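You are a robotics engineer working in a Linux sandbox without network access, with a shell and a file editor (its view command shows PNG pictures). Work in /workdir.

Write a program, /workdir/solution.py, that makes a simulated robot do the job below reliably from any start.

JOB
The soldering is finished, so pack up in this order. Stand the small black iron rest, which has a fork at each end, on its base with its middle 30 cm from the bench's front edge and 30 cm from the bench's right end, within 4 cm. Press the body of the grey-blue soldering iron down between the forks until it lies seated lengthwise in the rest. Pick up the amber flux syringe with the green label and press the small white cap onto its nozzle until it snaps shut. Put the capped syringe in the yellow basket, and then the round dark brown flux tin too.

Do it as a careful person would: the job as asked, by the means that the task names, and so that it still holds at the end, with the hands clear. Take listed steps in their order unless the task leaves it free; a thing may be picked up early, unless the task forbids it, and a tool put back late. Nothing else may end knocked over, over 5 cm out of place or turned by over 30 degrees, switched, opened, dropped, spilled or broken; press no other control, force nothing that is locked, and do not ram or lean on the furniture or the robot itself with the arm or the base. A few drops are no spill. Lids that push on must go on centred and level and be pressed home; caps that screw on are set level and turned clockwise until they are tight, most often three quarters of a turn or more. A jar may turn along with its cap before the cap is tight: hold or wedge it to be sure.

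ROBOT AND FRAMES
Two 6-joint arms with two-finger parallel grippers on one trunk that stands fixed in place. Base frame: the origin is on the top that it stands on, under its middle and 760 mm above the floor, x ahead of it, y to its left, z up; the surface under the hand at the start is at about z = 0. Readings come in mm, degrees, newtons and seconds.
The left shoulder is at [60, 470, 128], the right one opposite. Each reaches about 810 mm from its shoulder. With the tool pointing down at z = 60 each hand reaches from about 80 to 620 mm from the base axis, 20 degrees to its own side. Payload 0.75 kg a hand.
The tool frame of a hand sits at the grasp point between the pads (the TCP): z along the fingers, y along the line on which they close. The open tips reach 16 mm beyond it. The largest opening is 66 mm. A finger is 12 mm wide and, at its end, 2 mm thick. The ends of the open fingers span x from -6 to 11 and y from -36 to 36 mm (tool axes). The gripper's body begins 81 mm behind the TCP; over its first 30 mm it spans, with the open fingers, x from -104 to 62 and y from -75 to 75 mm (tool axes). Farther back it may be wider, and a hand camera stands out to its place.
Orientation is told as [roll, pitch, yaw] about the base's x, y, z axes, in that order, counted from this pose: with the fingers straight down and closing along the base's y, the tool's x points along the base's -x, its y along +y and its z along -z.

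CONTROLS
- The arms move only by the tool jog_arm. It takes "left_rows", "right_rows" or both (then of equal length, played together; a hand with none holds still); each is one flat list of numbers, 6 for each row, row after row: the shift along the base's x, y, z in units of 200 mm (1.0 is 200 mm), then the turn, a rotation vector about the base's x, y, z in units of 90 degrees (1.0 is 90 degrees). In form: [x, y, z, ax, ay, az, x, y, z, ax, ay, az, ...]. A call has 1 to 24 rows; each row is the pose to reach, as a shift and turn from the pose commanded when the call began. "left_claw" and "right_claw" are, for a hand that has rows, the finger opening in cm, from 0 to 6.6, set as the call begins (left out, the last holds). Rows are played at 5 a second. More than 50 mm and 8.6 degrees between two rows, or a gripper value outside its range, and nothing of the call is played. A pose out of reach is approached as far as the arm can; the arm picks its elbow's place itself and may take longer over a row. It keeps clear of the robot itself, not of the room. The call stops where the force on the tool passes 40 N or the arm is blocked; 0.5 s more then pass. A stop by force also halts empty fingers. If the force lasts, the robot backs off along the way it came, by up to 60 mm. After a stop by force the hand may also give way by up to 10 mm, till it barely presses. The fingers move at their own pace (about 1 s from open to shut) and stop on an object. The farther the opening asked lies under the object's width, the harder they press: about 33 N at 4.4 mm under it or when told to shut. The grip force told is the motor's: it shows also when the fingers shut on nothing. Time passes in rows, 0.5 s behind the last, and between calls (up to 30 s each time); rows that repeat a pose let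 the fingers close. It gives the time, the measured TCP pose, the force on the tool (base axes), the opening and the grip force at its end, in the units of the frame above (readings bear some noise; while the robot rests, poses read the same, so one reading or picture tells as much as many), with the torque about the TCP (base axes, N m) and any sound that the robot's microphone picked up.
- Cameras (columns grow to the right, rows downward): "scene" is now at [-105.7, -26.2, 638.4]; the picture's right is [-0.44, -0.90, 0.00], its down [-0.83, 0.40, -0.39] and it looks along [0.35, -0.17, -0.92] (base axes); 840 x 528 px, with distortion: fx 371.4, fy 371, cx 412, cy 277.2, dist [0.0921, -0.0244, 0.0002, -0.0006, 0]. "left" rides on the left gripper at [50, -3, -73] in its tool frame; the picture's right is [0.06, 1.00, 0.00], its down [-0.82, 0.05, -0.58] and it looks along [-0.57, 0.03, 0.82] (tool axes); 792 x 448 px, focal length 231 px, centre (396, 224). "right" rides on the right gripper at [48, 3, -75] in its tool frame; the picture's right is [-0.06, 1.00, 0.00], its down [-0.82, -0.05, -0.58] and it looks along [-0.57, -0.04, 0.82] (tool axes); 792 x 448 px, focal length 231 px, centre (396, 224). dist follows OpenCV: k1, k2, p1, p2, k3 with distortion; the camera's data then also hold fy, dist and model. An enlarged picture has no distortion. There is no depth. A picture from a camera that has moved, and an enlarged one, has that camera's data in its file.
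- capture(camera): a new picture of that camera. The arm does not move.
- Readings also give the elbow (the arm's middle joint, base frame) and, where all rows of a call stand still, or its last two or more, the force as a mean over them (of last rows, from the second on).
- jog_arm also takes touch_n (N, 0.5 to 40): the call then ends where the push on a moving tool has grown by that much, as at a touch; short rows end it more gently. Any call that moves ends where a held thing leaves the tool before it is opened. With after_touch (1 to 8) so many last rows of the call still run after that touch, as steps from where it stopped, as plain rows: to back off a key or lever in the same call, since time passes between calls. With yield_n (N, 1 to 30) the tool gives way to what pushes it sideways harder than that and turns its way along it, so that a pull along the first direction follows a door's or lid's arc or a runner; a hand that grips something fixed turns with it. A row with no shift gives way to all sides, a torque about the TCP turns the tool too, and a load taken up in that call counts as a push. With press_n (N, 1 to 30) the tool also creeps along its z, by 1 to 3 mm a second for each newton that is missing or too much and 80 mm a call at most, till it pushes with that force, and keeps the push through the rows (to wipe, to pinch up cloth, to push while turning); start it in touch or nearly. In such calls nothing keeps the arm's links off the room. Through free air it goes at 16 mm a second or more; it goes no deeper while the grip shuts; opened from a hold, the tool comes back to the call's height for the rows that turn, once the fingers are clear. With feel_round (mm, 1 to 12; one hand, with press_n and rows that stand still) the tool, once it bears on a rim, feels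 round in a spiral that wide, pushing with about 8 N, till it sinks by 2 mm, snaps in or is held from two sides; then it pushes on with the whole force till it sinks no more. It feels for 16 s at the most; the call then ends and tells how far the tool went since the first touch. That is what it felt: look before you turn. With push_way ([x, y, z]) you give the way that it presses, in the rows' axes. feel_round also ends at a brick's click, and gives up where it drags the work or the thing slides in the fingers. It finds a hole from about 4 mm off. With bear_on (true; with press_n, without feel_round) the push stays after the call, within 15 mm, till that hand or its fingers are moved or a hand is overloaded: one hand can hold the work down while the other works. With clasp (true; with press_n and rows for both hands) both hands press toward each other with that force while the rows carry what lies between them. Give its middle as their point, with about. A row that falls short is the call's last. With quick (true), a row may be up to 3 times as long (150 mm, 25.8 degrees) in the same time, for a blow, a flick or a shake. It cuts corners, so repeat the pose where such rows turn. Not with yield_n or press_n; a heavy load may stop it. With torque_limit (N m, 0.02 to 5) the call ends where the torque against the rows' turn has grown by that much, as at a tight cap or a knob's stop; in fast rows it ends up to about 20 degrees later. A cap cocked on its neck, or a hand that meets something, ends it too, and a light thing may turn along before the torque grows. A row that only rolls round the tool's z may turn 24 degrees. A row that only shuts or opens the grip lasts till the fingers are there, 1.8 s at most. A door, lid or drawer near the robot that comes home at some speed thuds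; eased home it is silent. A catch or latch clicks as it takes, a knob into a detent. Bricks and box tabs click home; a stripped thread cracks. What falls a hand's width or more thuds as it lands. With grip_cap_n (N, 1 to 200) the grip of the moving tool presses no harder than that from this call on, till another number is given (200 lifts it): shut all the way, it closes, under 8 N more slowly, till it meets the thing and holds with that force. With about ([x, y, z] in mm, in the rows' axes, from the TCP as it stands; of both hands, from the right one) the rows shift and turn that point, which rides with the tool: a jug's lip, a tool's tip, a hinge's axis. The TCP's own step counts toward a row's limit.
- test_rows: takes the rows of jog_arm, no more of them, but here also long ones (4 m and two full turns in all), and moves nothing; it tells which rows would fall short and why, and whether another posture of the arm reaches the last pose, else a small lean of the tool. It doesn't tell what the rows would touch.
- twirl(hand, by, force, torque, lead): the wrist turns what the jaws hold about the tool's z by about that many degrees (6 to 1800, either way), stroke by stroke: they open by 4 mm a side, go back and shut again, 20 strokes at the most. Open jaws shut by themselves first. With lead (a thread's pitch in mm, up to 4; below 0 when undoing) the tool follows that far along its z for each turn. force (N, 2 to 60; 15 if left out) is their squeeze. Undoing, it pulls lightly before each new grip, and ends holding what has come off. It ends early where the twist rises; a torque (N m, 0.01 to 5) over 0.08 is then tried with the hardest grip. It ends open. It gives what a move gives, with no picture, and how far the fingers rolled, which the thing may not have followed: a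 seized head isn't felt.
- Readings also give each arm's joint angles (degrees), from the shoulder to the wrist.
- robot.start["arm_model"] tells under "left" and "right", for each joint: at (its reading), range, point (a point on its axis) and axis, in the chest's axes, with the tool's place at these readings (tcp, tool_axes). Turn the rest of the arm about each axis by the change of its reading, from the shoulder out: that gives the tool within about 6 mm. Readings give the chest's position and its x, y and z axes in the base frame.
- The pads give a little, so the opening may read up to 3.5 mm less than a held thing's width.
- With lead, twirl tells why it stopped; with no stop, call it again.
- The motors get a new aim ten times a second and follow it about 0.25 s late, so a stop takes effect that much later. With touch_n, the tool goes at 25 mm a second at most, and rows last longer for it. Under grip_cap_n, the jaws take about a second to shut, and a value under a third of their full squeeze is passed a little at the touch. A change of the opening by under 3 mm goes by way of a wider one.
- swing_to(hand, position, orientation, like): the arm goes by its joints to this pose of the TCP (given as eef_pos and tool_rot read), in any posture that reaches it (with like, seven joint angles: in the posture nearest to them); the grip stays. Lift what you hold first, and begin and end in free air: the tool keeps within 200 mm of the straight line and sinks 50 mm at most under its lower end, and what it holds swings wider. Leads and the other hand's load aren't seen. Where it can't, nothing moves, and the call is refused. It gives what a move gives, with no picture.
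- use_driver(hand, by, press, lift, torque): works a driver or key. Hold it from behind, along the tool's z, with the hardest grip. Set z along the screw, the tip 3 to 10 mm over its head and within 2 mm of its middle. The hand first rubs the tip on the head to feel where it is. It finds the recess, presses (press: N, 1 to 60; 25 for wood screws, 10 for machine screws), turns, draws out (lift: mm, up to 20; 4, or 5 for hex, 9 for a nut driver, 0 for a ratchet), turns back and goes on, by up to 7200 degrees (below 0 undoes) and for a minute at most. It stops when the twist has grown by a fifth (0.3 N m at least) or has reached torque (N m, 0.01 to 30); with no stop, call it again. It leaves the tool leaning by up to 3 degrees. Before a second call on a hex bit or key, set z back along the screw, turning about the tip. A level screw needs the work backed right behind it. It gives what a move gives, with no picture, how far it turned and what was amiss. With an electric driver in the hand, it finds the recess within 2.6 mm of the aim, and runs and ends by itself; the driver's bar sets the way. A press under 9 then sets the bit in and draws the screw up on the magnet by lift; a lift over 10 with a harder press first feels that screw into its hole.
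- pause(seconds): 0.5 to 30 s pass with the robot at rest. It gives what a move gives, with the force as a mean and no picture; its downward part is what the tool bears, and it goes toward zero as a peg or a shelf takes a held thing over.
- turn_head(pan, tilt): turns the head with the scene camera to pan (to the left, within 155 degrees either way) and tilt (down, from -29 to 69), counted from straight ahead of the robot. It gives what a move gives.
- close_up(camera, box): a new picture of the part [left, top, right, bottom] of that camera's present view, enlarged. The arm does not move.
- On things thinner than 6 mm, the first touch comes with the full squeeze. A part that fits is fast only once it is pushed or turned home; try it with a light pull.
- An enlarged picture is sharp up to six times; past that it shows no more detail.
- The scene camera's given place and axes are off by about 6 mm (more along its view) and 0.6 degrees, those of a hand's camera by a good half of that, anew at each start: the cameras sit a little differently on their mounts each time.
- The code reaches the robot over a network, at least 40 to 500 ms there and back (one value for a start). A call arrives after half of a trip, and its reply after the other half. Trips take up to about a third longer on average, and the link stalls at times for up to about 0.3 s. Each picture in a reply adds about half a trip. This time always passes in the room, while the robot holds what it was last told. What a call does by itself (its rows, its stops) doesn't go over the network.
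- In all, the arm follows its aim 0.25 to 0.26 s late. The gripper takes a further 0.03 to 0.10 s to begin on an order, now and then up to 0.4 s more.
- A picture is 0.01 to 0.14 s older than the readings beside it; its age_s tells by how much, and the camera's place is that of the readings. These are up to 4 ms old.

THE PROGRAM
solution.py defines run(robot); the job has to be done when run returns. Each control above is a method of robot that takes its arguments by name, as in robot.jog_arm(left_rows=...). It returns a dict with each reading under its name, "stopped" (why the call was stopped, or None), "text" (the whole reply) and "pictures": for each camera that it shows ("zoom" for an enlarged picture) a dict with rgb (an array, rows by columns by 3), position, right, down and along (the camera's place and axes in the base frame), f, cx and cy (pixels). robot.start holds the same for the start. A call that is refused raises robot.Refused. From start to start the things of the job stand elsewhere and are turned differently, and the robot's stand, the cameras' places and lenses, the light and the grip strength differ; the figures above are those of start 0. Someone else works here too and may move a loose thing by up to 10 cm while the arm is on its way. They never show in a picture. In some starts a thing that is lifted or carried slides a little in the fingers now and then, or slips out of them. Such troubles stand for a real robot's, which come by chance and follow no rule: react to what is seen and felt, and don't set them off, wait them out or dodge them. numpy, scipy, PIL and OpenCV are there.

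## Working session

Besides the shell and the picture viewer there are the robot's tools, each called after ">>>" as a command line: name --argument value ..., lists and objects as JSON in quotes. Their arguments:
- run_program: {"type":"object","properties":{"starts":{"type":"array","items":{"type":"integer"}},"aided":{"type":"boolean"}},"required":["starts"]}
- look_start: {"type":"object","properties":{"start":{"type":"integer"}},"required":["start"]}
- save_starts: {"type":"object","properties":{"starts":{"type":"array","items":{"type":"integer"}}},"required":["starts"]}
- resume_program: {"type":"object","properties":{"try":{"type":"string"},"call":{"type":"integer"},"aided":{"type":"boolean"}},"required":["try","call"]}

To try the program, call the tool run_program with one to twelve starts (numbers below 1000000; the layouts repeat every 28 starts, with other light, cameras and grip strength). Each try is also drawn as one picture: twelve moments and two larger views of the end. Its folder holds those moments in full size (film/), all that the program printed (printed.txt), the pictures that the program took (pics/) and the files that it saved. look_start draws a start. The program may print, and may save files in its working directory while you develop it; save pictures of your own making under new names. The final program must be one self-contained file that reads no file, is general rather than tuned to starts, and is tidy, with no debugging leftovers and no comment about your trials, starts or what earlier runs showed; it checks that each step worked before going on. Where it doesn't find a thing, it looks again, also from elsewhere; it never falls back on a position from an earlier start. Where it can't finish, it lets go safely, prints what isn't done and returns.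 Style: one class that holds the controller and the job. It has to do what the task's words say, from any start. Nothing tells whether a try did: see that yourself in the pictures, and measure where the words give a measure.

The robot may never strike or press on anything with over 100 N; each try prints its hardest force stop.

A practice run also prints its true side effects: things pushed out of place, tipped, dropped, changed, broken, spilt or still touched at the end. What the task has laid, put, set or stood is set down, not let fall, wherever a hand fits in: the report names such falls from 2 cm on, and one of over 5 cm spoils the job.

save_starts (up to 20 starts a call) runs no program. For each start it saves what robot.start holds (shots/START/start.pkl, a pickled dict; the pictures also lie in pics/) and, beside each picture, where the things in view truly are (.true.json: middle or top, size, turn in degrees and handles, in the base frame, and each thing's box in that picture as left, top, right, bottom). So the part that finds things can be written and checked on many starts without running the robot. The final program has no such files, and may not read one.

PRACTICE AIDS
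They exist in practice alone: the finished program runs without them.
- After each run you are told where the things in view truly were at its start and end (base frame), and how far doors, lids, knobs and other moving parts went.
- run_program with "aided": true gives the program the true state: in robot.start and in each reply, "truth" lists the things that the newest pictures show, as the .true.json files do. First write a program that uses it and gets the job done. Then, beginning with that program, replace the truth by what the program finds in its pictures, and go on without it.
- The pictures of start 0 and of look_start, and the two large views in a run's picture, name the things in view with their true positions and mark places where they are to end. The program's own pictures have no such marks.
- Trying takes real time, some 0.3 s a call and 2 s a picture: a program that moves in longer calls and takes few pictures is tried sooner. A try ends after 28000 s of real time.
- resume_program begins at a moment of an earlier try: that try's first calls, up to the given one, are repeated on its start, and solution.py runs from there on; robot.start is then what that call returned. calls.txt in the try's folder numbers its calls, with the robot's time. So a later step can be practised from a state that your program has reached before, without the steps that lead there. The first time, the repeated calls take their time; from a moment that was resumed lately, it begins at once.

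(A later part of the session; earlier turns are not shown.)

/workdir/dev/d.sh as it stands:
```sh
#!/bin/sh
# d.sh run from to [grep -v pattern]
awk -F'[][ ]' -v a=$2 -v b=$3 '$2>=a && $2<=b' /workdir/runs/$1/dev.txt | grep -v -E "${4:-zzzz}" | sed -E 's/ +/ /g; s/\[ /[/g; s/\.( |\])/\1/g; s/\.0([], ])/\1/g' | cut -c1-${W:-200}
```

>>> run_program --starts '[173,157,179,152,153,154,155,156,158,159,160,166]'

```text
start 173: the program ran to its end; ended at 716 s after 315 calls; force stops 0; side effects: none; picture: runs/038_start173/film.png
truly, at the start (base frame, mm): soldering iron rest middle [230.0, -236.0, 14.0], turned 88.0 degrees; repair bench top [194.0, 17.0, 0.0], turned -90.0 degrees; cordless soldering iron middle [-85.0, -354.0, 9.0], turned 14.0 degrees; iron rest top [230.0, -230.0, 18.0], turned 88.0 degrees; flux syringe middle [21.0, -266.0, 9.0], turned -81.0 degrees; yellow basket middle [175.0, 20.0, 47.0], turned -90.0 degrees; burnt flux tin middle [-93.0, -105.0, 5.0], turned 144.0 degrees; battery charger plug middle [540.0, -430.0, 110.0], turned -90.0 degrees; charger power button middle [327.0, -382.0, 25.0], slid to -0.0 (shut 0.0, open 2.0); charger lid middle [386.0, -349.0, 33.0], turned to -0.0 degrees (shut 0.0, open 105.0); blue rear housing middle [326.0, 490.0, 10.0], turned 48.0 degrees; wireless power bank middle [345.0, -470.0, 9.0], turned -90.0 degrees; power bank button middle [264.0, -495.0, 19.0], slid to -0.0 (shut 0.0, open 2.0); battery charger middle [375.0, -350.0, 14.0], turned -90.0 degrees; black and silver mid-frame middle [400.0, 469.0, 5.0], turned -26.0 degrees; yellow tester screwdriver middle [308.0, 371.0, 9.0], turned 40.0 degrees
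truly, at the end (base frame, mm): soldering iron rest middle [138.0, -322.0, 14.0], turned 134.0 degrees; repair bench top [194.0, 17.0, 0.0], turned -90.0 degrees; cordless soldering iron middle [132.0, -315.0, 27.0], turned 134.0 degrees; iron rest top [134.0, -317.0, 18.0], turned 134.0 degrees; flux syringe middle [170.0, 81.0, 37.0], turned 180.0 degrees; yellow basket middle [175.0, 20.0, 47.0], turned -90.0 degrees; burnt flux tin middle [185.0, 42.0, 30.0], turned 173.0 degrees; soldering iron power button middle [179.0, -364.0, 36.0], slid to -0.0 (shut 0.0, open 2.0); yellow tester screwdriver middle [308.0, 371.0, 9.0], turned 40.0 degrees; charger power button middle [327.0, -382.0, 25.0], slid to -0.0 (shut 0.0, open 2.0); power bank button middle [264.0, -495.0, 19.0], slid to -0.0 (shut 0.0, open 2.0); charger lid middle [386.0, -349.0, 33.0], turned to -0.0 degrees (shut 0.0, open 105.0); green precision screwdriver middle [375.0, 321.0, 10.0], turned -6.0 degrees; charging board middle [180.0, -470.0, 3.0], turned -90.0 degrees; battery charger middle [375.0, -350.0, 14.0], turned -90.0 degrees; black SIM tray middle [361.0, 380.0, 3.0], turned 118.0 degrees
truly, parts that move: charger power button slides from 0 (shut) to 2 (open) mm: -0 at the start, -0 to -0 on the way, -0 at the end; charger lid turns from 0 (shut) to 105 (open) degrees: -0 at the start, -0 to -0 on the way, -0 at the end; power bank button slides from 0 (shut) to 2 (open) mm: -0 at the start, -0 to -0 on the way, -0 at the end; hot plate dial turns from -50 (shut) to 50 (open) degrees: -50 at the start, -50 to -50 on the way, -50 at the end; soldering iron power button slides from 0 (shut) to 2 (open) mm: -0 at the start, -0 to -0 on the way, -0 at the end; hot plate power button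 slides from 0 (shut) to 2 (open) mm: -0 at the start, -0 to -0 on the way, -0 at the end
Looking again, because the right arm was stopped in row 4 (right hand): the held thing left the tool; the commanded pose is now the measured one

start 157: the program ran to its end; ended at 1439 s after 690 calls; force stops 0; side effects: none; picture: runs/038_start157/film.png
truly, at the start (base frame, mm): soldering iron rest middle [262.0, -200.0, 14.0], turned 33.0 degrees; cordless soldering iron middle [-82.0, -306.0, 9.0], turned 77.0 degrees; iron rest top [267.0, -197.0, 18.0], turned 33.0 degrees; flux syringe middle [21.0, -266.0, 9.0], turned -81.0 degrees; yellow basket middle [175.0, 20.0, 47.0], turned -90.0 degrees; burnt flux tin middle [-90.0, -126.0, 5.0], turned -91.0 degrees; battery charger plug middle [540.0, -430.0, 110.0], turned -90.0 degrees; blue rear housing middle [326.0, 490.0, 10.0], turned 48.0 degrees; charger power button middle [327.0, -382.0, 25.0], slid to -0.0 (shut 0.0, open 2.0); charger lid middle [386.0, -349.0, 33.0], turned to -0.0 degrees (shut 0.0, open 105.0); wireless power bank middle [345.0, -470.0, 9.0], turned -90.0 degrees; black and silver mid-frame middle [400.0, 469.0, 5.0], turned -26.0 degrees; power bank button middle [264.0, -495.0, 19.0], slid to -0.0 (shut 0.0, open 2.0); yellow tester screwdriver middle [308.0, 371.0, 9.0], turned 40.0 degrees; yellow precision screwdriver middle [371.0, 365.0, 10.0], turned -156.0 degrees; black SIM tray middle [361.0, 380.0, 3.0], turned 118.0 degrees
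truly, at the end (base frame, mm): soldering iron rest middle [137.0, -307.0, 14.0], turned -42.0 degrees; cordless soldering iron middle [144.0, -313.0, 27.0], turned -41.0 degrees; iron rest top [142.0, -311.0, 18.0], turned -42.0 degrees; flux syringe middle [42.0, -170.0, 9.0], turned -122.0 degrees; yellow basket middle [175.0, 20.0, 47.0], turned -90.0 degrees; burnt flux tin middle [-90.0, -126.0, 5.0], turned -91.0 degrees; yellow tester screwdriver middle [308.0, 371.0, 9.0], turned 40.0 degrees; charger power button middle [327.0, -382.0, 25.0], slid to -0.0 (shut 0.0, open 2.0); green precision screwdriver middle [375.0, 321.0, 10.0], turned -6.0 degrees; charger lid middle [386.0, -349.0, 33.0], turned to -0.0 degrees (shut 0.0, open 105.0); power bank button middle [264.0, -495.0, 19.0], slid to -0.0 (shut 0.0, open 2.0); black SIM tray middle [361.0, 380.0, 3.0], turned 118.0 degrees; battery charger middle [375.0, -350.0, 14.0], turned -90.0 degrees; soldering iron power button middle [93.0, -269.0, 36.0], slid to -0.0 (shut 0.0, open 2.0); charging board middle [180.0, -470.0, 3.0], turned -90.0 degrees; yellow precision screwdriver middle [371.0, 365.0, 10.0], turned -156.0 degrees
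truly, parts that move: charger power button slides from 0 (shut) to 2 (open) mm: -0 at the start, -0 to -0 on the way, -0 at the end; charger lid turns from 0 (shut) to 105 (open) degrees: -0 at the start, -0 to -0 on the way, -0 at the end; power bank button slides from 0 (shut) to 2 (open) mm: -0 at the start, -0 to -0 on the way, -0 at the end; hot plate dial turns from -50 (shut) to 50 (open) degrees: -50 at the start, -50 to -50 on the way, -50 at the end; soldering iron power button slides from 0 (shut) to 2 (open) mm: -0 at the start, -0 to -0 on the way, -0 at the end; hot plate power button slides from 0 (shut) to 2 (open) mm: -0 at the start, -0 to -0 on the way, -0 at the end
Looking again, because the left arm was stopped in row 9 (left hand): the held thing left the tool; the commanded pose is now the measured one
Looking again, because there is no room to lay the syringe down
Looking again, because there is no room to lay the syringe down
Looking again, because there is no room to lay the syringe down
Looking again, because there is no room to lay the syringe down
Looking again, because there is no room to lay the syringe down
Looking again, because there is no room to lay the syringe down
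Looking again, because there is no room to lay the syringe down
Looking again, because there is no room to lay the syringe down
Looking again, because there is no room to lay the syringe down
Looking again, because there is no room to lay the syringe down
Looking again, because there is no room to lay the syringe down
Looking again, because there is no room to lay the syringe down
Looking again, because there is no room to lay the syringe down
Looking again, because there is no room to lay the syringe down
Looking again, because there is no room to lay the syringe down
Not done: capping the syringe, stowing the syringe, stowing the tin

start 179: the program ran to its end; ended at 626 s after 279 calls; force stops 0; side effects: none; picture: runs/038_start179/film.png
truly, at the start (base frame, mm): soldering iron rest middle [207.0, -134.0, 14.0], turned -77.0 degrees; cordless soldering iron middle [-69.0, -308.0, 9.0], turned -62.0 degrees; iron rest top [208.0, -140.0, 18.0], turned -77.0 degrees; flux syringe middle [21.0, -166.0, 9.0], turned -81.0 degrees; yellow basket middle [175.0, 120.0, 47.0], turned -90.0 degrees; charger power button middle [327.0, -282.0, 25.0], slid to -0.0 (shut 0.0, open 2.0); yellow tester screwdriver middle [308.0, 471.0, 9.0], turned 40.0 degrees; power bank button middle [264.0, -395.0, 19.0], slid to -0.0 (shut 0.0, open 2.0); charger lid middle [386.0, -249.0, 33.0], turned to -0.0 degrees (shut 0.0, open 105.0); green precision screwdriver middle [375.0, 421.0, 10.0], turned -6.0 degrees; yellow precision screwdriver middle [371.0, 465.0, 10.0], turned -156.0 degrees; black SIM tray middle [361.0, 480.0, 3.0], turned 118.0 degrees; wireless power bank middle [345.0, -370.0, 9.0], turned -90.0 degrees; battery charger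 plug middle [540.0, -330.0, 110.0], turned -90.0 degrees; battery charger middle [375.0, -250.0, 14.0], turned -90.0 degrees; thin grey flex strip middle [370.0, 400.0, 3.0], turned -16.0 degrees
truly, at the end (base frame, mm): soldering iron rest middle [139.0, -220.0, 14.0], turned -77.0 degrees; repair bench top [194.0, 117.0, 0.0], turned -90.0 degrees; cordless soldering iron middle [141.0, -230.0, 27.0], turned -77.0 degrees; iron rest top [140.0, -225.0, 18.0], turned -77.0 degrees; flux syringe middle [170.0, 150.0, 37.0], turned -176.0 degrees; yellow basket middle [175.0, 120.0, 47.0], turned -90.0 degrees; burnt flux tin middle [179.0, 183.0, 8.0], turned -88.0 degrees; power bank button middle [264.0, -395.0, 19.0], slid to -0.0 (shut 0.0, open 2.0); long tweezers middle [194.0, 196.0, 98.0], turned -92.0 degrees; charging board middle [180.0, -370.0, 3.0], turned -90.0 degrees; red opened phone middle [160.0, 300.0, 4.0], turned 0.0 degrees; charger power button middle [327.0, -282.0, 25.0], slid to -0.0 (shut 0.0, open 2.0); yellow tester screwdriver middle [308.0, 471.0, 9.0], turned 40.0 degrees; wireless power bank middle [345.0, -370.0, 9.0], turned -90.0 degrees; dark grey phone middle [370.0, 334.0, 9.0], turned 13.0 degrees; green precision screwdriver middle [375.0, 421.0, 10.0], turned -6.0 degrees
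truly, parts that move: charger power button slides from 0 (shut) to 2 (open) mm: -0 at the start, -0 to -0 on the way, -0 at the end; power bank button slides from 0 (shut) to 2 (open) mm: -0 at the start, -0 to -0 on the way, -0 at the end; charger lid turns from 0 (shut) to 105 (open) degrees: -0 at the start, -0 to -0 on the way, -0 at the end; hot plate dial turns from -50 (shut) to 50 (open) degrees: -50 at the start, -50 to -50 on the way, -50 at the end; soldering iron power button slides from 0 (shut) to 2 (open) mm: -0 at the start, -0 to -0 on the way, -0 at the end; hot plate power button slides from 0 (shut) to 2 (open) mm: -0 at the start, -0 to -0 on the way, -0 at the end; right phone screw turns from 0 (shut) to 1080 (open) degrees: 1080 at the start, 1080 to 1080 on the way, 1080 at the end; left phone screw turns from 0 (shut) to 1080 (open) degrees: 1080 at the start, 1080 to 1080 on the way, 1080 at the end

start 152: the program ran to its end; ended at 478 s after 224 calls; force stops 0; side effects: none; picture: runs/038_start152/film.png
truly, at the start (base frame, mm): soldering iron rest middle [356.0, -120.0, 14.0], turned 156.0 degrees; repair bench top [294.0, 117.0, 0.0], turned -90.0 degrees; cordless soldering iron middle [30.0, -203.0, 9.0], turned 109.0 degrees; iron rest top [351.0, -118.0, 18.0], turned 156.0 degrees; flux syringe middle [121.0, -166.0, 9.0], turned -81.0 degrees; yellow basket middle [275.0, 120.0, 47.0], turned -90.0 degrees; burnt flux tin middle [227.0, -50.0, 5.0], turned -172.0 degrees; yellow tester screwdriver middle [408.0, 471.0, 9.0], turned 40.0 degrees; power bank button middle [364.0, -395.0, 19.0], slid to -0.0 (shut 0.0, open 2.0); green precision screwdriver middle [475.0, 421.0, 10.0], turned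 -6.0 degrees; charger power button middle [427.0, -282.0, 25.0], slid to -0.0 (shut 0.0, open 2.0); charging board middle [280.0, -370.0, 3.0], turned -90.0 degrees; black SIM tray middle [461.0, 480.0, 3.0], turned 118.0 degrees; blue rear housing middle [426.0, 590.0, 10.0], turned 48.0 degrees; long tweezers middle [294.0, 196.0, 98.0], turned -92.0 degrees; red opened phone middle [260.0, 300.0, 4.0], turned 0.0 degrees
truly, at the end (base frame, mm): soldering iron rest middle [236.0, -222.0, 14.0], turned 127.0 degrees; repair bench top [294.0, 117.0, 0.0], turned -90.0 degrees; cordless soldering iron middle [233.0, -217.0, 27.0], turned 126.0 degrees; iron rest top [232.0, -217.0, 18.0], turned 127.0 degrees; flux syringe middle [271.0, 146.0, 16.0], turned -127.0 degrees; yellow basket middle [275.0, 120.0, 47.0], turned -90.0 degrees; burnt flux tin middle [278.0, 184.0, 20.0], turned 38.0 degrees; soldering iron power button middle [273.0, -271.0, 36.0], slid to -0.0 (shut 0.0, open 2.0); charging board middle [280.0, -370.0, 3.0], turned -90.0 degrees; red opened phone middle [260.0, 300.0, 4.0], turned 0.0 degrees; long tweezers middle [294.0, 196.0, 98.0], turned -92.0 degrees; yellow tester screwdriver middle [408.0, 471.0, 9.0], turned 40.0 degrees; dark rubber block middle [277.0, 115.0, 101.0], turned -87.0 degrees; blue pry tool middle [248.0, 145.0, 9.0], turned -89.0 degrees; charger power button middle [427.0, -282.0, 25.0], slid to -0.0 (shut 0.0, open 2.0); wireless power bank middle [445.0, -370.0, 9.0], turned -90.0 degrees
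truly, parts that move: power bank button slides from 0 (shut) to 2 (open) mm: -0 at the start, -0 to -0 on the way, -0 at the end; charger power button slides from 0 (shut) to 2 (open) mm: -0 at the start, -0 to -0 on the way, -0 at the end; charger lid turns from 0 (shut) to 105 (open) degrees: -0 at the start, -0 to -0 on the way, -0 at the end; left phone screw turns from 0 (shut) to 1080 (open) degrees: 1080 at the start, 1080 to 1080 on the way, 1080 at the end; soldering iron power button slides from 0 (shut) to 2 (open) mm: -0 at the start, -0 to -0 on the way, -0 at the end; hot plate dial turns from -50 (shut) to 50 (open) degrees: -50 at the start, -50 to -50 on the way, -50 at the end; hot plate power button slides from 0 (shut) to 2 (open) mm: -0 at the start, -0 to -0 on the way, -0 at the end

start 153: the program ran to its end; ended at 667 s after 278 calls; force stops 0; side effects: none; picture: runs/038_start153/film.png
truly, at the start (base frame, mm): soldering iron rest middle [346.0, -102.0, 14.0], turned 15.0 degrees; repair bench top [294.0, 117.0, 0.0], turned -90.0 degrees; cordless soldering iron middle [21.0, -273.0, 9.0], turned -47.0 degrees; iron rest top [352.0, -100.0, 18.0], turned 15.0 degrees; flux syringe middle [121.0, -166.0, 9.0], turned -81.0 degrees; yellow basket middle [275.0, 120.0, 47.0], turned -90.0 degrees; burnt flux tin middle [56.0, 81.0, 5.0], turned -177.0 degrees; yellow tester screwdriver middle [408.0, 471.0, 9.0], turned 40.0 degrees; power bank button middle [364.0, -395.0, 19.0], slid to -0.0 (shut 0.0, open 2.0); green precision screwdriver middle [475.0, 421.0, 10.0], turned -6.0 degrees; yellow precision screwdriver middle [471.0, 465.0, 10.0], turned -156.0 degrees; black SIM tray middle [461.0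, 480.0, 3.0], turned 118.0 degrees; wireless power bank middle [445.0, -370.0, 9.0], turned -90.0 degrees; thin grey flex strip middle [470.0, 400.0, 3.0], turned -16.0 degrees; blue rear housing middle [426.0, 590.0, 10.0], turned 48.0 degrees; silver SIM tray middle [512.0, 437.0, 3.0], turned -134.0 degrees
truly, at the end (base frame, mm): soldering iron rest middle [237.0, -220.0, 14.0], turned 15.0 degrees; repair bench top [294.0, 117.0, 0.0], turned -90.0 degrees; cordless soldering iron middle [247.0, -220.0, 27.0], turned 14.0 degrees; iron rest top [243.0, -219.0, 18.0], turned 15.0 degrees; flux syringe middle [270.0, 152.0, 37.0], turned 180.0 degrees; yellow basket middle [275.0, 120.0, 47.0], turned -90.0 degrees; burnt flux tin middle [280.0, 185.0, 14.0], turned 28.0 degrees; red opened phone middle [260.0, 300.0, 4.0], turned 0.0 degrees; charging board middle [280.0, -370.0, 3.0], turned -90.0 degrees; long tweezers middle [294.0, 196.0, 98.0], turned -92.0 degrees; soldering iron power button middle [182.0, -236.0, 36.0], slid to -0.0 (shut 0.0, open 2.0); syringe cap middle [231.0, 152.0, 67.0], turned 90.0 degrees; yellow tester screwdriver middle [408.0, 471.0, 9.0], turned 40.0 degrees; dark rubber block middle [276.0, 115.0, 101.0], turned -87.0 degrees; blue pry tool middle [254.0, 144.0, 9.0], turned -88.0 degrees; charger power button middle [427.0, -282.0, 25.0], slid to -0.0 (shut 0.0, open 2.0)
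truly, parts that move: power bank button slides from 0 (shut) to 2 (open) mm: -0 at the start, -0 to -0 on the way, -0 at the end; charger power button slides from 0 (shut) to 2 (open) mm: -0 at the start, -0 to -0 on the way, -0 at the end; soldering iron power button slides from 0 (shut) to 2 (open) mm: -0 at the start, -0 to -0 on the way, -0 at the end; hot plate dial turns from -50 (shut) to 50 (open) degrees: -50 at the start, -50 to -50 on the way, -50 at the end; hot plate power button slides from 0 (shut) to 2 (open) mm: -0 at the start, -0 to -0 on the way, -0 at the end; charger lid turns from 0 (shut) to 105 (open) degrees: -0 at the start, -0 to -0 on the way, -0 at the end
Looking again, because the right arm was stopped in row 6 (right hand): the held thing left the tool; the commanded pose is now the measured one

start 154: the program ran to its end; ended at 879 s after 384 calls; force stops 0; side effects: none; picture: runs/038_start154/film.png
truly, at the start (base frame, mm): soldering iron rest middle [343.0, -214.0, 14.0], turned -179.0 degrees; cordless soldering iron middle [80.0, -343.0, 9.0], turned -172.0 degrees; iron rest top [337.0, -214.0, 18.0], turned -179.0 degrees; flux syringe middle [121.0, -216.0, 9.0], turned -81.0 degrees; yellow basket middle [275.0, 70.0, 47.0], turned -90.0 degrees; burnt flux tin middle [100.0, 39.0, 5.0], turned -4.0 degrees; power bank button middle [364.0, -445.0, 19.0], slid to -0.0 (shut 0.0, open 2.0); yellow tester screwdriver middle [408.0, 421.0, 9.0], turned 40.0 degrees; charger power button middle [427.0, -332.0, 25.0], slid to -0.0 (shut 0.0, open 2.0); blue rear housing middle [426.0, 540.0, 10.0], turned 48.0 degrees; black SIM tray middle [461.0, 430.0, 3.0], turned 118.0 degrees; yellow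 precision screwdriver middle [471.0, 415.0, 10.0], turned -156.0 degrees; charging board middle [280.0, -420.0, 3.0], turned -90.0 degrees; green precision screwdriver middle [475.0, 371.0, 10.0], turned -6.0 degrees; black and silver mid-frame middle [500.0, 519.0, 5.0], turned -26.0 degrees; wireless power bank middle [445.0, -420.0, 9.0], turned -90.0 degrees
truly, at the end (base frame, mm): soldering iron rest middle [234.0, -272.0, 14.0], turned -164.0 degrees; repair bench top [294.0, 67.0, 0.0], turned -90.0 degrees; cordless soldering iron middle [226.0, -276.0, 27.0], turned -164.0 degrees; iron rest top [229.0, -274.0, 18.0], turned -164.0 degrees; flux syringe middle [270.0, 98.0, 36.0], turned -167.0 degrees; yellow basket middle [274.0, 70.0, 47.0], turned -90.0 degrees; burnt flux tin middle [282.0, 136.0, 29.0], turned -176.0 degrees; soldering iron power button middle [291.0, -257.0, 36.0], slid to -0.0 (shut 0.0, open 2.0); charging board middle [280.0, -420.0, 3.0], turned -90.0 degrees; red opened phone middle [260.0, 250.0, 4.0], turned 0.0 degrees; power bank button middle [364.0, -445.0, 19.0], slid to -0.0 (shut 0.0, open 2.0); yellow tester screwdriver middle [408.0, 421.0, 9.0], turned 40.0 degrees; long tweezers middle [294.0, 146.0, 98.0], turned -92.0 degrees; charger power button middle [427.0, -332.0, 25.0], slid to -0.0 (shut 0.0, open 2.0); wireless power bank middle [445.0, -420.0, 9.0], turned -90.0 degrees; green precision screwdriver middle [475.0, 371.0, 10.0], turned -6.0 degrees
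truly, parts that move: power bank button slides from 0 (shut) to 2 (open) mm: -0 at the start, -0 to -0 on the way, -0 at the end; charger power button slides from 0 (shut) to 2 (open) mm: -0 at the start, -0 to -0 on the way, -0 at the end; charger lid turns from 0 (shut) to 105 (open) degrees: -0 at the start, -0 to -0 on the way, -0 at the end; soldering iron power button slides from 0 (shut) to 2 (open) mm: -0 at the start, -0 to -0 on the way, -0 at the end; hot plate dial turns from -50 (shut) to 50 (open) degrees: -50 at the start, -50 to -50 on the way, -50 at the end; hot plate power button slides from 0 (shut) to 2 (open) mm: -0 at the start, -0 to -0 on the way, -0 at the end
Looking again, because the cap has not snapped on

start 155: the program ran to its end; ended at 727 s after 331 calls; force stops 0; side effects: none; picture: runs/038_start155/film.png
truly, at the start (base frame, mm): soldering iron rest middle [361.0, -247.0, 14.0], turned -77.0 degrees; cordless soldering iron middle [33.0, -293.0, 9.0], turned -86.0 degrees; iron rest top [362.0, -253.0, 18.0], turned -77.0 degrees; flux syringe middle [121.0, -216.0, 9.0], turned -81.0 degrees; yellow basket middle [275.0, 70.0, 47.0], turned -90.0 degrees; burnt flux tin middle [115.0, -45.0, 5.0], turned 68.0 degrees; power bank button middle [364.0, -445.0, 19.0], slid to -0.0 (shut 0.0, open 2.0); charger power button middle [427.0, -332.0, 25.0], slid to -0.0 (shut 0.0, open 2.0); yellow tester screwdriver middle [408.0, 421.0, 9.0], turned 40.0 degrees; blue rear housing middle [426.0, 540.0, 10.0], turned 48.0 degrees; yellow precision screwdriver middle [471.0, 415.0, 10.0], turned -156.0 degrees; black SIM tray middle [461.0, 430.0, 3.0], turned 118.0 degrees; wireless power bank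 middle [445.0, -420.0, 9.0], turned -90.0 degrees; green precision screwdriver middle [475.0, 371.0, 10.0], turned -6.0 degrees; charging board middle [280.0, -420.0, 3.0], turned -90.0 degrees; black and silver mid-frame middle [500.0, 519.0, 5.0], turned -26.0 degrees
truly, at the end (base frame, mm): soldering iron rest middle [237.0, -272.0, 14.0], turned -77.0 degrees; repair bench top [294.0, 67.0, 0.0], turned -90.0 degrees; cordless soldering iron middle [240.0, -281.0, 27.0], turned -77.0 degrees; iron rest top [238.0, -277.0, 18.0], turned -77.0 degrees; flux syringe middle [269.0, 93.0, 36.0], turned -167.0 degrees; yellow basket middle [274.0, 70.0, 47.0], turned -90.0 degrees; burnt flux tin middle [279.0, 141.0, 30.0], turned -174.0 degrees; charging board middle [280.0, -420.0, 3.0], turned -90.0 degrees; soldering iron power button middle [225.0, -215.0, 36.0], slid to -0.0 (shut 0.0, open 2.0); red opened phone middle [260.0, 250.0, 4.0], turned 0.0 degrees; power bank button middle [364.0, -445.0, 19.0], slid to -0.0 (shut 0.0, open 2.0); yellow tester screwdriver middle [408.0, 421.0, 9.0], turned 40.0 degrees; long tweezers middle [293.0, 146.0, 98.0], turned -92.0 degrees; charger power button middle [427.0, -332.0, 25.0], slid to -0.0 (shut 0.0, open 2.0); green precision screwdriver middle [475.0, 371.0, 10.0], turned -6.0 degrees; wireless power bank middle [445.0, -420.0, 9.0], turned -90.0 degrees
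truly, parts that move: power bank button slides from 0 (shut) to 2 (open) mm: -0 at the start, -0 to -0 on the way, -0 at the end; charger power button slides from 0 (shut) to 2 (open) mm: -0 at the start, -0 to -0 on the way, -0 at the end; charger lid turns from 0 (shut) to 105 (open) degrees: -0 at the start, -0 to -0 on the way, -0 at the end; soldering iron power button slides from 0 (shut) to 2 (open) mm: -0 at the start, -0 to -0 on the way, -0 at the end; hot plate dial turns from -50 (shut) to 50 (open) degrees: -50 at the start, -50 to -50 on the way, -50 at the end; hot plate power button slides from 0 (shut) to 2 (open) mm: -0 at the start, -0 to -0 on the way, -0 at the end; left phone screw turns from 0 (shut) to 1080 (open) degrees: 1080 at the start, 1080 to 1080 on the way, 1080 at the end
Looking again, because the iron has pivoted in the fingers
Looking again, because the tin is not where it was

start 156: the program ran to its end; ended at 538 s after 225 calls; force stops 0; side effects: none; picture: runs/038_start156/film.png
truly, at the start (base frame, mm): soldering iron rest middle [379.0, -169.0, 14.0], turned -104.0 degrees; repair bench top [294.0, 67.0, 0.0], turned -90.0 degrees; cordless soldering iron middle [31.0, -301.0, 9.0], turned -76.0 degrees; iron rest top [378.0, -175.0, 18.0], turned -104.0 degrees; flux syringe middle [121.0, -216.0, 9.0], turned -81.0 degrees; yellow basket middle [275.0, 70.0, 47.0], turned -90.0 degrees; burnt flux tin middle [115.0, -62.0, 5.0], turned -54.0 degrees; power bank button middle [364.0, -445.0, 19.0], slid to -0.0 (shut 0.0, open 2.0); charging board middle [280.0, -420.0, 3.0], turned -90.0 degrees; yellow tester screwdriver middle [408.0, 421.0, 9.0], turned 40.0 degrees; charger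 power button middle [427.0, -332.0, 25.0], slid to -0.0 (shut 0.0, open 2.0); blue rear housing middle [426.0, 540.0, 10.0], turned 48.0 degrees; wireless power bank middle [445.0, -420.0, 9.0], turned -90.0 degrees; black SIM tray middle [461.0, 430.0, 3.0], turned 118.0 degrees; green precision screwdriver middle [475.0, 371.0, 10.0], turned -6.0 degrees; yellow precision screwdriver middle [471.0, 415.0, 10.0], turned -156.0 degrees
truly, at the end (base frame, mm): soldering iron rest middle [238.0, -271.0, 14.0], turned -104.0 degrees; repair bench top [294.0, 67.0, 0.0], turned -90.0 degrees; cordless soldering iron middle [234.0, -282.0, 27.0], turned -104.0 degrees; iron rest top [237.0, -277.0, 18.0], turned -104.0 degrees; flux syringe middle [270.0, 95.0, 36.0], turned -168.0 degrees; yellow basket middle [275.0, 70.0, 47.0], turned -90.0 degrees; burnt flux tin middle [281.0, 127.0, 30.0], turned -129.0 degrees; charging board middle [280.0, -420.0, 3.0], turned -90.0 degrees; soldering iron power button middle [250.0, -216.0, 36.0], slid to -0.0 (shut 0.0, open 2.0); red opened phone middle [260.0, 250.0, 4.0], turned 0.0 degrees; power bank button middle [364.0, -445.0, 19.0], slid to -0.0 (shut 0.0, open 2.0); yellow tester screwdriver middle [408.0, 421.0, 9.0], turned 40.0 degrees; long tweezers middle [294.0, 146.0, 98.0], turned -92.0 degrees; charger power button middle [427.0, -332.0, 25.0], slid to -0.0 (shut 0.0, open 2.0); wireless power bank middle [445.0, -420.0, 9.0], turned -90.0 degrees; green precision screwdriver middle [475.0, 371.0, 10.0], turned -6.0 degrees
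truly, parts that move: power bank button slides from 0 (shut) to 2 (open) mm: -0 at the start, -0 to -0 on the way, -0 at the end; charger power button slides from 0 (shut) to 2 (open) mm: -0 at the start, -0 to -0 on the way, -0 at the end; charger lid turns from 0 (shut) to 105 (open) degrees: -0 at the start, -0 to -0 on the way, -0 at the end; left phone screw turns from 0 (shut) to 1080 (open) degrees: 1080 at the start, 1080 to 1080 on the way, 1080 at the end; soldering iron power button slides from 0 (shut) to 2 (open) mm: -0 at the start, -0 to -0 on the way, -0 at the end; hot plate dial turns from -50 (shut) to 50 (open) degrees: -50 at the start, -50 to -50 on the way, -50 at the end; hot plate power button slides from 0 (shut) to 2 (open) mm: -0 at the start, -0 to -0 on the way, -0 at the end
Looking again, because the tin is not seen in the basket

start 158: the program ran to its end; ended at 613 s after 249 calls; force stops 0; side effects: none; picture: runs/038_start158/film.png
truly, at the start (base frame, mm): soldering iron rest middle [352.0, -129.0, 14.0], turned 148.0 degrees; cordless soldering iron middle [22.0, -292.0, 9.0], turned -167.0 degrees; iron rest top [347.0, -126.0, 18.0], turned 148.0 degrees; flux syringe middle [121.0, -166.0, 9.0], turned -81.0 degrees; yellow basket middle [275.0, 120.0, 47.0], turned -90.0 degrees; burnt flux tin middle [116.0, 50.0, 5.0], turned -77.0 degrees; power bank button middle [364.0, -395.0, 19.0], slid to -0.0 (shut 0.0, open 2.0); yellow tester screwdriver middle [408.0, 471.0, 9.0], turned 40.0 degrees; green precision screwdriver middle [475.0, 421.0, 10.0], turned -6.0 degrees; yellow precision screwdriver middle [471.0, 465.0, 10.0], turned -156.0 degrees; black SIM tray middle [461.0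, 480.0, 3.0], turned 118.0 degrees; wireless power bank middle [445.0, -370.0, 9.0], turned -90.0 degrees; charger power button middle [427.0, -282.0, 25.0], slid to -0.0 (shut 0.0, open 2.0); thin grey flex strip middle [470.0, 400.0, 3.0], turned -16.0 degrees; blue rear housing middle [426.0, 590.0, 10.0], turned 48.0 degrees; charging board middle [280.0, -370.0, 3.0], turned -90.0 degrees
truly, at the end (base frame, mm): soldering iron rest middle [236.0, -219.0, 14.0], turned 133.0 degrees; repair bench top [294.0, 117.0, 0.0], turned -90.0 degrees; cordless soldering iron middle [229.0, -212.0, 27.0], turned 132.0 degrees; iron rest top [232.0, -214.0, 18.0], turned 133.0 degrees; flux syringe middle [273.0, 151.0, 15.0], turned 150.0 degrees; yellow basket middle [274.0, 120.0, 47.0], turned -90.0 degrees; burnt flux tin middle [279.0, 197.0, 30.0], turned -166.0 degrees; soldering iron power button middle [274.0, -262.0, 36.0], slid to -0.0 (shut 0.0, open 2.0); red opened phone middle [260.0, 300.0, 4.0], turned 0.0 degrees; charging board middle [280.0, -370.0, 3.0], turned -90.0 degrees; long tweezers middle [294.0, 196.0, 98.0], turned -91.0 degrees; yellow tester screwdriver middle [408.0, 471.0, 9.0], turned 40.0 degrees; dark rubber block middle [277.0, 116.0, 101.0], turned -88.0 degrees; blue pry tool middle [246.0, 147.0, 9.0], turned -90.0 degrees; charger power button middle [427.0, -282.0, 25.0], slid to -0.0 (shut 0.0, open 2.0); wireless power bank middle [445.0, -370.0, 9.0], turned -90.0 degrees
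truly, parts that move: power bank button slides from 0 (shut) to 2 (open) mm: -0 at the start, -0 to -0 on the way, -0 at the end; charger power button slides from 0 (shut) to 2 (open) mm: -0 at the start, -0 to -0 on the way, -0 at the end; soldering iron power button slides from 0 (shut) to 2 (open) mm: -0 at the start, -0 to -0 on the way, -0 at the end; hot plate dial turns from -50 (shut) to 50 (open) degrees: -50 at the start, -50 to -50 on the way, -50 at the end; hot plate power button slides from 0 (shut) to 2 (open) mm: -0 at the start, -0 to -0 on the way, -0 at the end; charger lid turns from 0 (shut) to 105 (open) degrees: -0 at the start, -0 to -0 on the way, -0 at the end

start 159: the program ran to its end; ended at 503 s after 222 calls; force stops 0; side effects: none; picture: runs/038_start159/film.png
truly, at the start (base frame, mm): soldering iron rest middle [302.0, -125.0, 14.0], turned 67.0 degrees; cordless soldering iron middle [110.0, -303.0, 9.0], turned -90.0 degrees; iron rest top [304.0, -119.0, 18.0], turned 67.0 degrees; flux syringe middle [121.0, -166.0, 9.0], turned -81.0 degrees; yellow basket middle [275.0, 120.0, 47.0], turned -90.0 degrees; burnt flux tin middle [2.0, -105.0, 5.0], turned 147.0 degrees; yellow tester screwdriver middle [408.0, 471.0, 9.0], turned 40.0 degrees; power bank button middle [364.0, -395.0, 19.0], slid to -0.0 (shut 0.0, open 2.0); green precision screwdriver middle [475.0, 421.0, 10.0], turned -6.0 degrees; charging board middle [280.0, -370.0, 3.0], turned -90.0 degrees; yellow precision screwdriver middle [471.0, 465.0, 10.0], turned -156.0 degrees; black SIM tray middle [461.0, 480.0, 3.0], turned 118.0 degrees; thin grey flex strip middle [470.0, 400.0, 3.0], turned -16.0 degrees; blue rear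 housing middle [426.0, 590.0, 10.0], turned 48.0 degrees; silver SIM tray middle [512.0, 437.0, 3.0], turned -134.0 degrees; volume key middle [517.0, 508.0, 3.0], turned 86.0 degrees
truly, at the end (base frame, mm): soldering iron rest middle [235.0, -219.0, 14.0], turned 67.0 degrees; repair bench top [294.0, 117.0, 0.0], turned -90.0 degrees; cordless soldering iron middle [238.0, -211.0, 27.0], turned 66.0 degrees; iron rest top [238.0, -214.0, 18.0], turned 67.0 degrees; flux syringe middle [269.0, 146.0, 16.0], turned -121.0 degrees; yellow basket middle [275.0, 120.0, 47.0], turned -90.0 degrees; burnt flux tin middle [265.0, 187.0, 39.0], turned -179.0 degrees; soldering iron power button middle [211.0, -272.0, 36.0], slid to -0.0 (shut 0.0, open 2.0); red opened phone middle [260.0, 300.0, 4.0], turned 0.0 degrees; charging board middle [280.0, -370.0, 3.0], turned -90.0 degrees; long tweezers middle [294.0, 196.0, 98.0], turned -92.0 degrees; yellow tester screwdriver middle [408.0, 471.0, 9.0], turned 40.0 degrees; dark rubber block middle [277.0, 115.0, 101.0], turned -87.0 degrees; blue pry tool middle [250.0, 145.0, 9.0], turned -94.0 degrees; charger power button middle [427.0, -282.0, 25.0], slid to -0.0 (shut 0.0, open 2.0); wireless power bank middle [445.0, -370.0, 9.0], turned -90.0 degrees
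truly, parts that move: power bank button slides from 0 (shut) to 2 (open) mm: -0 at the start, -0 to -0 on the way, -0 at the end; soldering iron power button slides from 0 (shut) to 2 (open) mm: -0 at the start, -0 to -0 on the way, -0 at the end; hot plate dial turns from -50 (shut) to 50 (open) degrees: -50 at the start, -50 to -50 on the way, -50 at the end; charger power button slides from 0 (shut) to 2 (open) mm: -0 at the start, -0 to -0 on the way, -0 at the end; charger lid turns from 0 (shut) to 105 (open) degrees: -0 at the start, -0 to -0 on the way, -0 at the end; left phone screw turns from 0 (shut) to 1080 (open) degrees: 1080 at the start, 1080 to 1080 on the way, 1080 at the end

start 160: the program ran to its end; ended at 658 s after 301 calls; force stops 0; side effects: none; picture: runs/038_start160/film.png
truly, at the start (base frame, mm): soldering iron rest middle [260.0, -164.0, 14.0], turned 89.0 degrees; cordless soldering iron middle [-29.0, -330.0, 9.0], turned 162.0 degrees; iron rest top [260.0, -158.0, 18.0], turned 89.0 degrees; flux syringe middle [71.0, -216.0, 9.0], turned -81.0 degrees; yellow basket middle [225.0, 70.0, 47.0], turned -90.0 degrees; burnt flux tin middle [-46.0, -128.0, 5.0], turned 50.0 degrees; power bank button middle [314.0, -445.0, 19.0], slid to -0.0 (shut 0.0, open 2.0); yellow precision screwdriver middle [421.0, 415.0, 10.0], turned -156.0 degrees; black SIM tray middle [411.0, 430.0, 3.0], turned 118.0 degrees; blue rear housing middle [376.0, 540.0, 10.0], turned 48.0 degrees; black and silver mid-frame middle [450.0, 519.0, 5.0], turned -26.0 degrees; yellow tester screwdriver middle [358.0, 421.0, 9.0], turned 40.0 degrees; green precision screwdriver middle [425.0, 371.0, 10.0], turned -6.0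 degrees; blue repair mat middle [449.0, 423.0, 5.0], turned -90.0 degrees; wireless power bank middle [395.0, -420.0, 9.0], turned -90.0 degrees; charging board middle [230.0, -420.0, 3.0], turned -90.0 degrees
truly, at the end (base frame, mm): soldering iron rest middle [188.0, -271.0, 14.0], turned 119.0 degrees; repair bench top [244.0, 67.0, 0.0], turned -90.0 degrees; cordless soldering iron middle [184.0, -265.0, 27.0], turned 119.0 degrees; iron rest top [185.0, -266.0, 18.0], turned 119.0 degrees; flux syringe middle [219.0, 89.0, 34.0], turned -150.0 degrees; yellow basket middle [225.0, 70.0, 47.0], turned -90.0 degrees; burnt flux tin middle [228.0, 136.0, 15.0], turned -83.0 degrees; soldering iron power button middle [217.0, -324.0, 36.0], slid to -0.0 (shut 0.0, open 2.0); charging board middle [230.0, -420.0, 3.0], turned -90.0 degrees; power bank button middle [314.0, -445.0, 19.0], slid to -0.0 (shut 0.0, open 2.0); yellow tester screwdriver middle [358.0, 421.0, 9.0], turned 40.0 degrees; red opened phone middle [210.0, 250.0, 4.0], turned 0.0 degrees; charger power button middle [377.0, -332.0, 25.0], slid to -0.0 (shut 0.0, open 2.0); long tweezers middle [244.0, 146.0, 98.0], turned -92.0 degrees; green precision screwdriver middle [425.0, 371.0, 10.0], turned -6.0 degrees; wireless power bank middle [395.0, -420.0, 9.0], turned -90.0 degrees
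truly, parts that move: power bank button slides from 0 (shut) to 2 (open) mm: -0 at the start, -0 to -0 on the way, -0 at the end; charger power button slides from 0 (shut) to 2 (open) mm: -0 at the start, -0 to -0 on the way, -0 at the end; soldering iron power button slides from 0 (shut) to 2 (open) mm: -0 at the start, -0 to -0 on the way, -0 at the end; hot plate dial turns from -50 (shut) to 50 (open) degrees: -50 at the start, -50 to -50 on the way, -50 at the end; charger lid turns from 0 (shut) to 105 (open) degrees: -0 at the start, -0 to -0 on the way, -0 at the end
Looking again, because the right arm was stopped in row 12 (right hand): the held thing left the tool; the commanded pose is now the measured one

start 166: the program ran to its end; ended at 858 s after 422 calls; force stops 0; side effects: none; picture: runs/038_start166/film.png
truly, at the start (base frame, mm): soldering iron rest middle [251.0, -124.0, 14.0], turned -89.0 degrees; repair bench top [244.0, 67.0, 0.0], turned -90.0 degrees; cordless soldering iron middle [16.0, -226.0, 9.0], turned 95.0 degrees; iron rest top [251.0, -130.0, 18.0], turned -89.0 degrees; flux syringe middle [71.0, -216.0, 9.0], turned -81.0 degrees; yellow basket middle [225.0, 70.0, 47.0], turned -90.0 degrees; burnt flux tin middle [-64.0, -93.0, 5.0], turned -68.0 degrees; yellow tester screwdriver middle [358.0, 421.0, 9.0], turned 40.0 degrees; blue rear housing middle [376.0, 540.0, 10.0], turned 48.0 degrees; black SIM tray middle [411.0, 430.0, 3.0], turned 118.0 degrees; green precision screwdriver middle [425.0, 371.0, 10.0], turned -6.0 degrees; yellow precision screwdriver middle [421.0, 415.0, 10.0], turned -156.0 degrees; black and silver mid-frame middle [450.0, 519.0, 5.0], turned -26.0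 degrees; thin grey flex strip middle [420.0, 350.0, 3.0], turned -16.0 degrees; blue repair mat middle [449.0, 423.0, 5.0], turned -90.0 degrees; silver SIM tray middle [462.0, 387.0, 3.0], turned -134.0 degrees
truly, at the end (base frame, mm): soldering iron rest middle [187.0, -271.0, 14.0], turned -70.0 degrees; repair bench top [244.0, 67.0, 0.0], turned -90.0 degrees; cordless soldering iron middle [190.0, -281.0, 27.0], turned -70.0 degrees; iron rest top [189.0, -277.0, 18.0], turned -70.0 degrees; flux syringe middle [220.0, 103.0, 37.0], turned -178.0 degrees; yellow basket middle [225.0, 70.0, 47.0], turned -90.0 degrees; burnt flux tin middle [234.0, 134.0, 30.0], turned 15.0 degrees; charging board middle [230.0, -420.0, 3.0], turned -90.0 degrees; power bank button middle [314.0, -445.0, 19.0], slid to -0.0 (shut 0.0, open 2.0); yellow tester screwdriver middle [358.0, 421.0, 9.0], turned 40.0 degrees; red opened phone middle [210.0, 250.0, 4.0], turned 0.0 degrees; soldering iron power button middle [166.0, -218.0, 36.0], slid to -0.0 (shut 0.0, open 2.0); charger power button middle [377.0, -332.0, 25.0], slid to -0.0 (shut 0.0, open 2.0); long tweezers middle [244.0, 146.0, 98.0], turned -92.0 degrees; green precision screwdriver middle [425.0, 371.0, 10.0], turned -6.0 degrees; wireless power bank middle [395.0, -420.0, 9.0], turned -90.0 degrees
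truly, parts that move: soldering iron power button slides from 0 (shut) to 2 (open) mm: -0 at the start, -0 to -0 on the way, -0 at the end; hot plate dial turns from -50 (shut) to 50 (open) degrees: -50 at the start, -50 to -50 on the way, -50 at the end; hot plate power button slides from 0 (shut) to 2 (open) mm: -0 at the start, -0 to -0 on the way, -0 at the end; charger power button slides from 0 (shut) to 2 (open) mm: -0 at the start, -0 to -0 on the way, -0 at the end; power bank button slides from 0 (shut) to 2 (open) mm: -0 at the start, -0 to -0 on the way, -0 at the end; charger lid turns from 0 (shut) to 105 (open) degrees: -0 at the start, -0 to -0 on the way, -0 at the end; left phone screw turns from 0 (shut) to 1080 (open) degrees: 1080 at the start, 1080 to 1080 on the way, 1080 at the end
Looking again, because the rest is not where it was
Looking again, because the rest cannot be found
Looking again, because the right arm was stopped in row 8 (right hand): the held thing left the tool; the commanded pose is now the measured one
Looking again, because the right arm was stopped in row 9 (right hand): the held thing left the tool; the commanded pose is now the measured one
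Looking again, because the right arm was stopped in row 11 (right hand): the held thing left the tool; the commanded pose is now the measured one
```

```bash
cd /workdir; W=170 dev/d.sh 038_start157 80 260 'slide|register' | head -70
```

```text
[85 t199] claw right 33 -> 33.5 0.1 at [127.5 -299.9 18.4]
[87 t202] fit place iron q (0.75,) at [119 -292 24] moved [-0.7 0.9 0.4 0.2 0.2 0.3]
[89 t206] claw right 36 -> 36.3 0.1 at [128.4 -299 63.1]
[90 t209] travel right [20 -265 48.5] rpy[180 0 -81] q [101 -18 142 0 56 2] left [-1.8 -0.9 -0.3 0.3 1.2 -0.2]
[91 t209] fit place syringe q (0.6,) at [20 -266 8] moved [-0.1 -1.3 -0.7 0 -0 -0.4]
[93 t213] fit place syringe q (0.56,) at [20 -266 8] moved [-0.1 0.5 -0.7 -0.2 -0.1 0.2]
[95 t218] claw right 0 -> 16 20.8 at [20.4 -266.6 1.7]
[97 t221] fit load syringe q (18, 0.61, 0.64, 0.6) at [18 -265 26] moved [0.3 0.3 -3.8 -1.4 -0.4 -0.2]
[99 t230] travel right [40 -221.1 31.8] rpy[-179.9 1.4 -96.3] q [95 -9 137 -0 51 11] left [-0.5 1.3 1.9 0.2 0.3 -0.3]
[100 t230] fit load syringe q (18, 0.6, 0.64, 0.63) at [41 -221 32] moved [-0 0.1 -0.3 -0.1 0.3 -0.1]
[105 t244] claw right 36 -> 35.9 0.1 at [39.8 -221.1 8.2]
[107 t247] fit place syringe q (0.61,) at [41 -220 7] moved [0.5 -0.1 -1 -0.3 0 0.5]
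[108 t252] travel right [230 -360 178.2] rpy[-180 0 -147] q [33 -29 124 0 85 -0] left [0.4 -1.4 -0.2 0 -0.2 -0.4]
[109 t254] claw right 33 -> 32.8 0.1 at [229.8 -358.7 179.1]
[110 t258] travel right [119.3 -200 47.5] rpy[180 0 180] q [77 -6 130 0 56 77] left [-1.7 1.4 0.2 0.8 1.2 -0.3]
[111 t258] fit place cap q (0.82,) at [119 -200 7] moved [-0.4 0 1 0 -0 0 ]
[113 t261] fit place cap q (0.81,) at [119 -200 7] moved [-0.2 -0.3 0.3 0 -0.1 -0 ]
[115 t267] claw right 0 -> 11.7 21.4 at [118.7 -200 3.3]
[117 t269] fit load cap q (0.85,) at [120 -200 27] moved [0.8 0.8 -2.4 -0 0 0 ]
[123 t290] travel right [-110 -345 26.4] rpy[-180 0 105] q [144 -16 145 -0 51 -141] left [0 -1.8 0.2 -0.3 -0.1 -0.6]
[124 t292] claw left 36 -> 35.9 0.1 at [228.2 364.3 181.1]
[127 t304] travel left [42.9 -198.4 48.7] rpy[179.5 30.1 84 ] q [91 49 49 3 52 -6] left [-0.2 -1.2 1.7 -0.2 0.2 0.3]
[128 t304] fit place syringe q (0.73,) at [41 -221 8] moved [0.1 -1.2 0.8 -0.1 0 -0 ]
[130 t307] fit place syringe q (0.76,) at [41 -221 8] moved [-0.1 0 0.4 -0.2 0 -0.2]
[132 t313] claw left 0 -> 16 20.7 at [37.3 -198.6 2.3]
[134 t315] fit load syringe q (18, 0.68, 0.68, 0.59) at [38 -221 29] moved [-5.9 0.8 0.4 -0.1 -0.1 -0.7]
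[136 t352] jog_arm TEXT ['stopped in row 9 (left hand): the held thing left the tool; the commanded pose is now the measured one'] stopped in row 9 (left hand): the held 
[136 t352] TROUBLE the left arm was stopped in row 9 (left hand): the held thing left the tool; the commanded pose is now the measured one
[138 t356] claw left 25 -> 25 0.1 at [36.8 -195.2 126.1]
[139 t358] jog_arm TEXT ['left hand out of reach, approached as far as the arm can: row 7 (row 7: the arm is stretched; short by 4 mm and 0 degrees)'] None
[142 t369] travel left [230 360 178.2] rpy[180 0 147] q [33 -29 124 -0 85 -0] left [0.4 0.8 -3.8 -0.3 -0.2 0.1]
[143 t373] travel right [-85.1 -319.1 27.4] rpy[179.8 -0.1 59.8] q [135 -16 145 -0 51 -105] left [-1.6 1.5 1.5 -0.1 0.9 0.2]
[144 t373] fit load cap q (0.9,) at [-82 -320 27] moved [-0.7 0.4 0.4 -0 0 -0 ]
[149 t384] claw right 33 -> 32.8 0 at [-83.9 -319.8 3.1]
[151 t387] fit place cap q (0.85,) at [-85 -319 6] moved [-0.2 1.1 0.8 -0 0.1 0 ]
[153 t398] travel right [230 -360 178.2] rpy[-180 0 -147] q [33 -29 124 0 85 -0] left [0.8 -1.3 0 1.5 -0.7 -0.2]
[155 t398] fit spot True basket q (4, 0.58, 0.58, 0.58) at [173 19 0]
[157 t398] fit spot True syringe q (4, 0.82, 0.82, 0.66) at [32 -161 9]
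[159 t398] fit confirm True iron q (0.87,) at [122 -295 24] moved [2.6 -2.6 -0 -0 0 -0.2]
[161 t398] fit confirm True rest q (0.74,) at [138 -309 -3] moved [1.4 -1.7 -0 -0 -0 -0.5]
[163 t398] fit confirm True tin q (0.84,) at [-91 -126 5] moved [0 0 0 0 0 0]
[165 t398] fit confirm True cap q (0.9,) at [-85 -319 6] moved [0.3 -0 0 0 0 0 ]
[166 t411] claw right 36 -> 35.5 0 at [229.8 -358.6 180.4]
[168 t421] travel right [32 -160.8 70.5] rpy[180 0 64] q [95 -3 122 -0 61 -148] left [0.4 1.6 1.2 1.8 -0.8 0.2]
[169 t421] fit place syringe q (0.6, 0.47) at [32 -161 7] moved [-0.5 0 -1.8 0.2 -0.1 -0.5]
[170 t424] claw right 36 -> 35.5 0 at [31.1 -160.8 69.7]
[171 t426] travel right [31.5 -160.8 46.7] rpy[180 -0.2 63.4] q [96 -1 124 -0 56 -148] left [-1.6 -0.1 -0.8 -0.1 0.6 -0.7]
[172 t426] fit place syringe q (0.57,) at [31 -161 7] moved [-0.1 0.1 0.1 0.3 -0.1 0.2]
[174 t430] fit place syringe q (0.52,) at [32 -160 8] moved [0.2 0.3 0.7 0.4 -0.2 -0 ]
[176 t435] claw right 0 -> 16 21.1 at [30.7 -160.5 1.9]
[178 t437] fit load syringe q (18, 0.67, 0.67, 0.57) at [30 -161 30] moved [-1.5 0.4 0.4 0.9 -0.7 -1.4]
[179 t437] TROUBLE there is no room to lay the syringe down
[182 t449] travel right [40.4 -170.7 27.5] rpy[-179.5 1.1 63.4] q [93 0 127 1 53 -151] left [0.4 0.9 0.1 0.2 -0.1 0.3]
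[183 t449] fit load syringe q (18, 0.65, 0.66, 0.55) at [40 -171 34] moved [0.4 -0.3 -0.2 0.1 0.2 0 ]
[188 t463] claw right 36 -> 35.9 0 at [40 -170.2 2.7]
[190 t466] fit place syringe q (0.59,) at [39 -170 7] moved [-0.4 -0.1 -0.1 0.2 -0.1 0.5]
[192 t477] travel right [230 -360 178.2] rpy[-180 0 -147] q [33 -29 124 0 85 -0] left [-0 -1.8 -1.1 1 -1 -0 ]
[194 t477] fit spot True basket q (4, 0.57, 0.57, 0.57) at [172 19 0]
[196 t477] fit confirm True iron q (0.88,) at [122 -295 24] moved [0 -0 -0 0 -0 0]
[198 t477] fit confirm True rest q (0.75,) at [138 -309 -3] moved [-0 0 0 0 0 0]
[200 t477] fit confirm True syringe q (0.64,) at [40 -170 7] moved [0.7 0.1 0 -0 -0 0.1]
[202 t477] fit confirm True tin q (0.83,) at [-91 -126 5] moved [0 0 0 0 0 0]
[204 t477] fit confirm True cap q (0.9,) at [-85 -319 6] moved [0 0 0 0 0 0]
[205 t487] claw right 36 -> 35.9 0 at [230.4 -358.2 180.9]
[207 t497] travel right [40.2 -170.1 46.5] rpy[179.9 -0.5 63.5] q [94 -2 126 -0 56 -149] left [-1.1 3.6 2.8 1.7 -0.3 -0.2]
[208 t497] fit place syringe q (0.57,) at [40 -170 7] moved [-0.5 0.1 0.5 0.3 -0.2 -0.2]
[210 t500] fit place syringe q (0.59,) at [40 -170 8] moved [-0 0 0.2 0.3 -0.2 0 ]
[214 t510] claw right 0 -> 16 20.9 at [40 -168.6 2.1]
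[216 t512] fit load syringe q (18, 0.62, 0.64, 0.64) at [38 -168 29] moved [-0.6 1.2 -0.3 0.4 -0.2 -0.4]
[217 t512] TROUBLE there is no room to lay the syringe down
```

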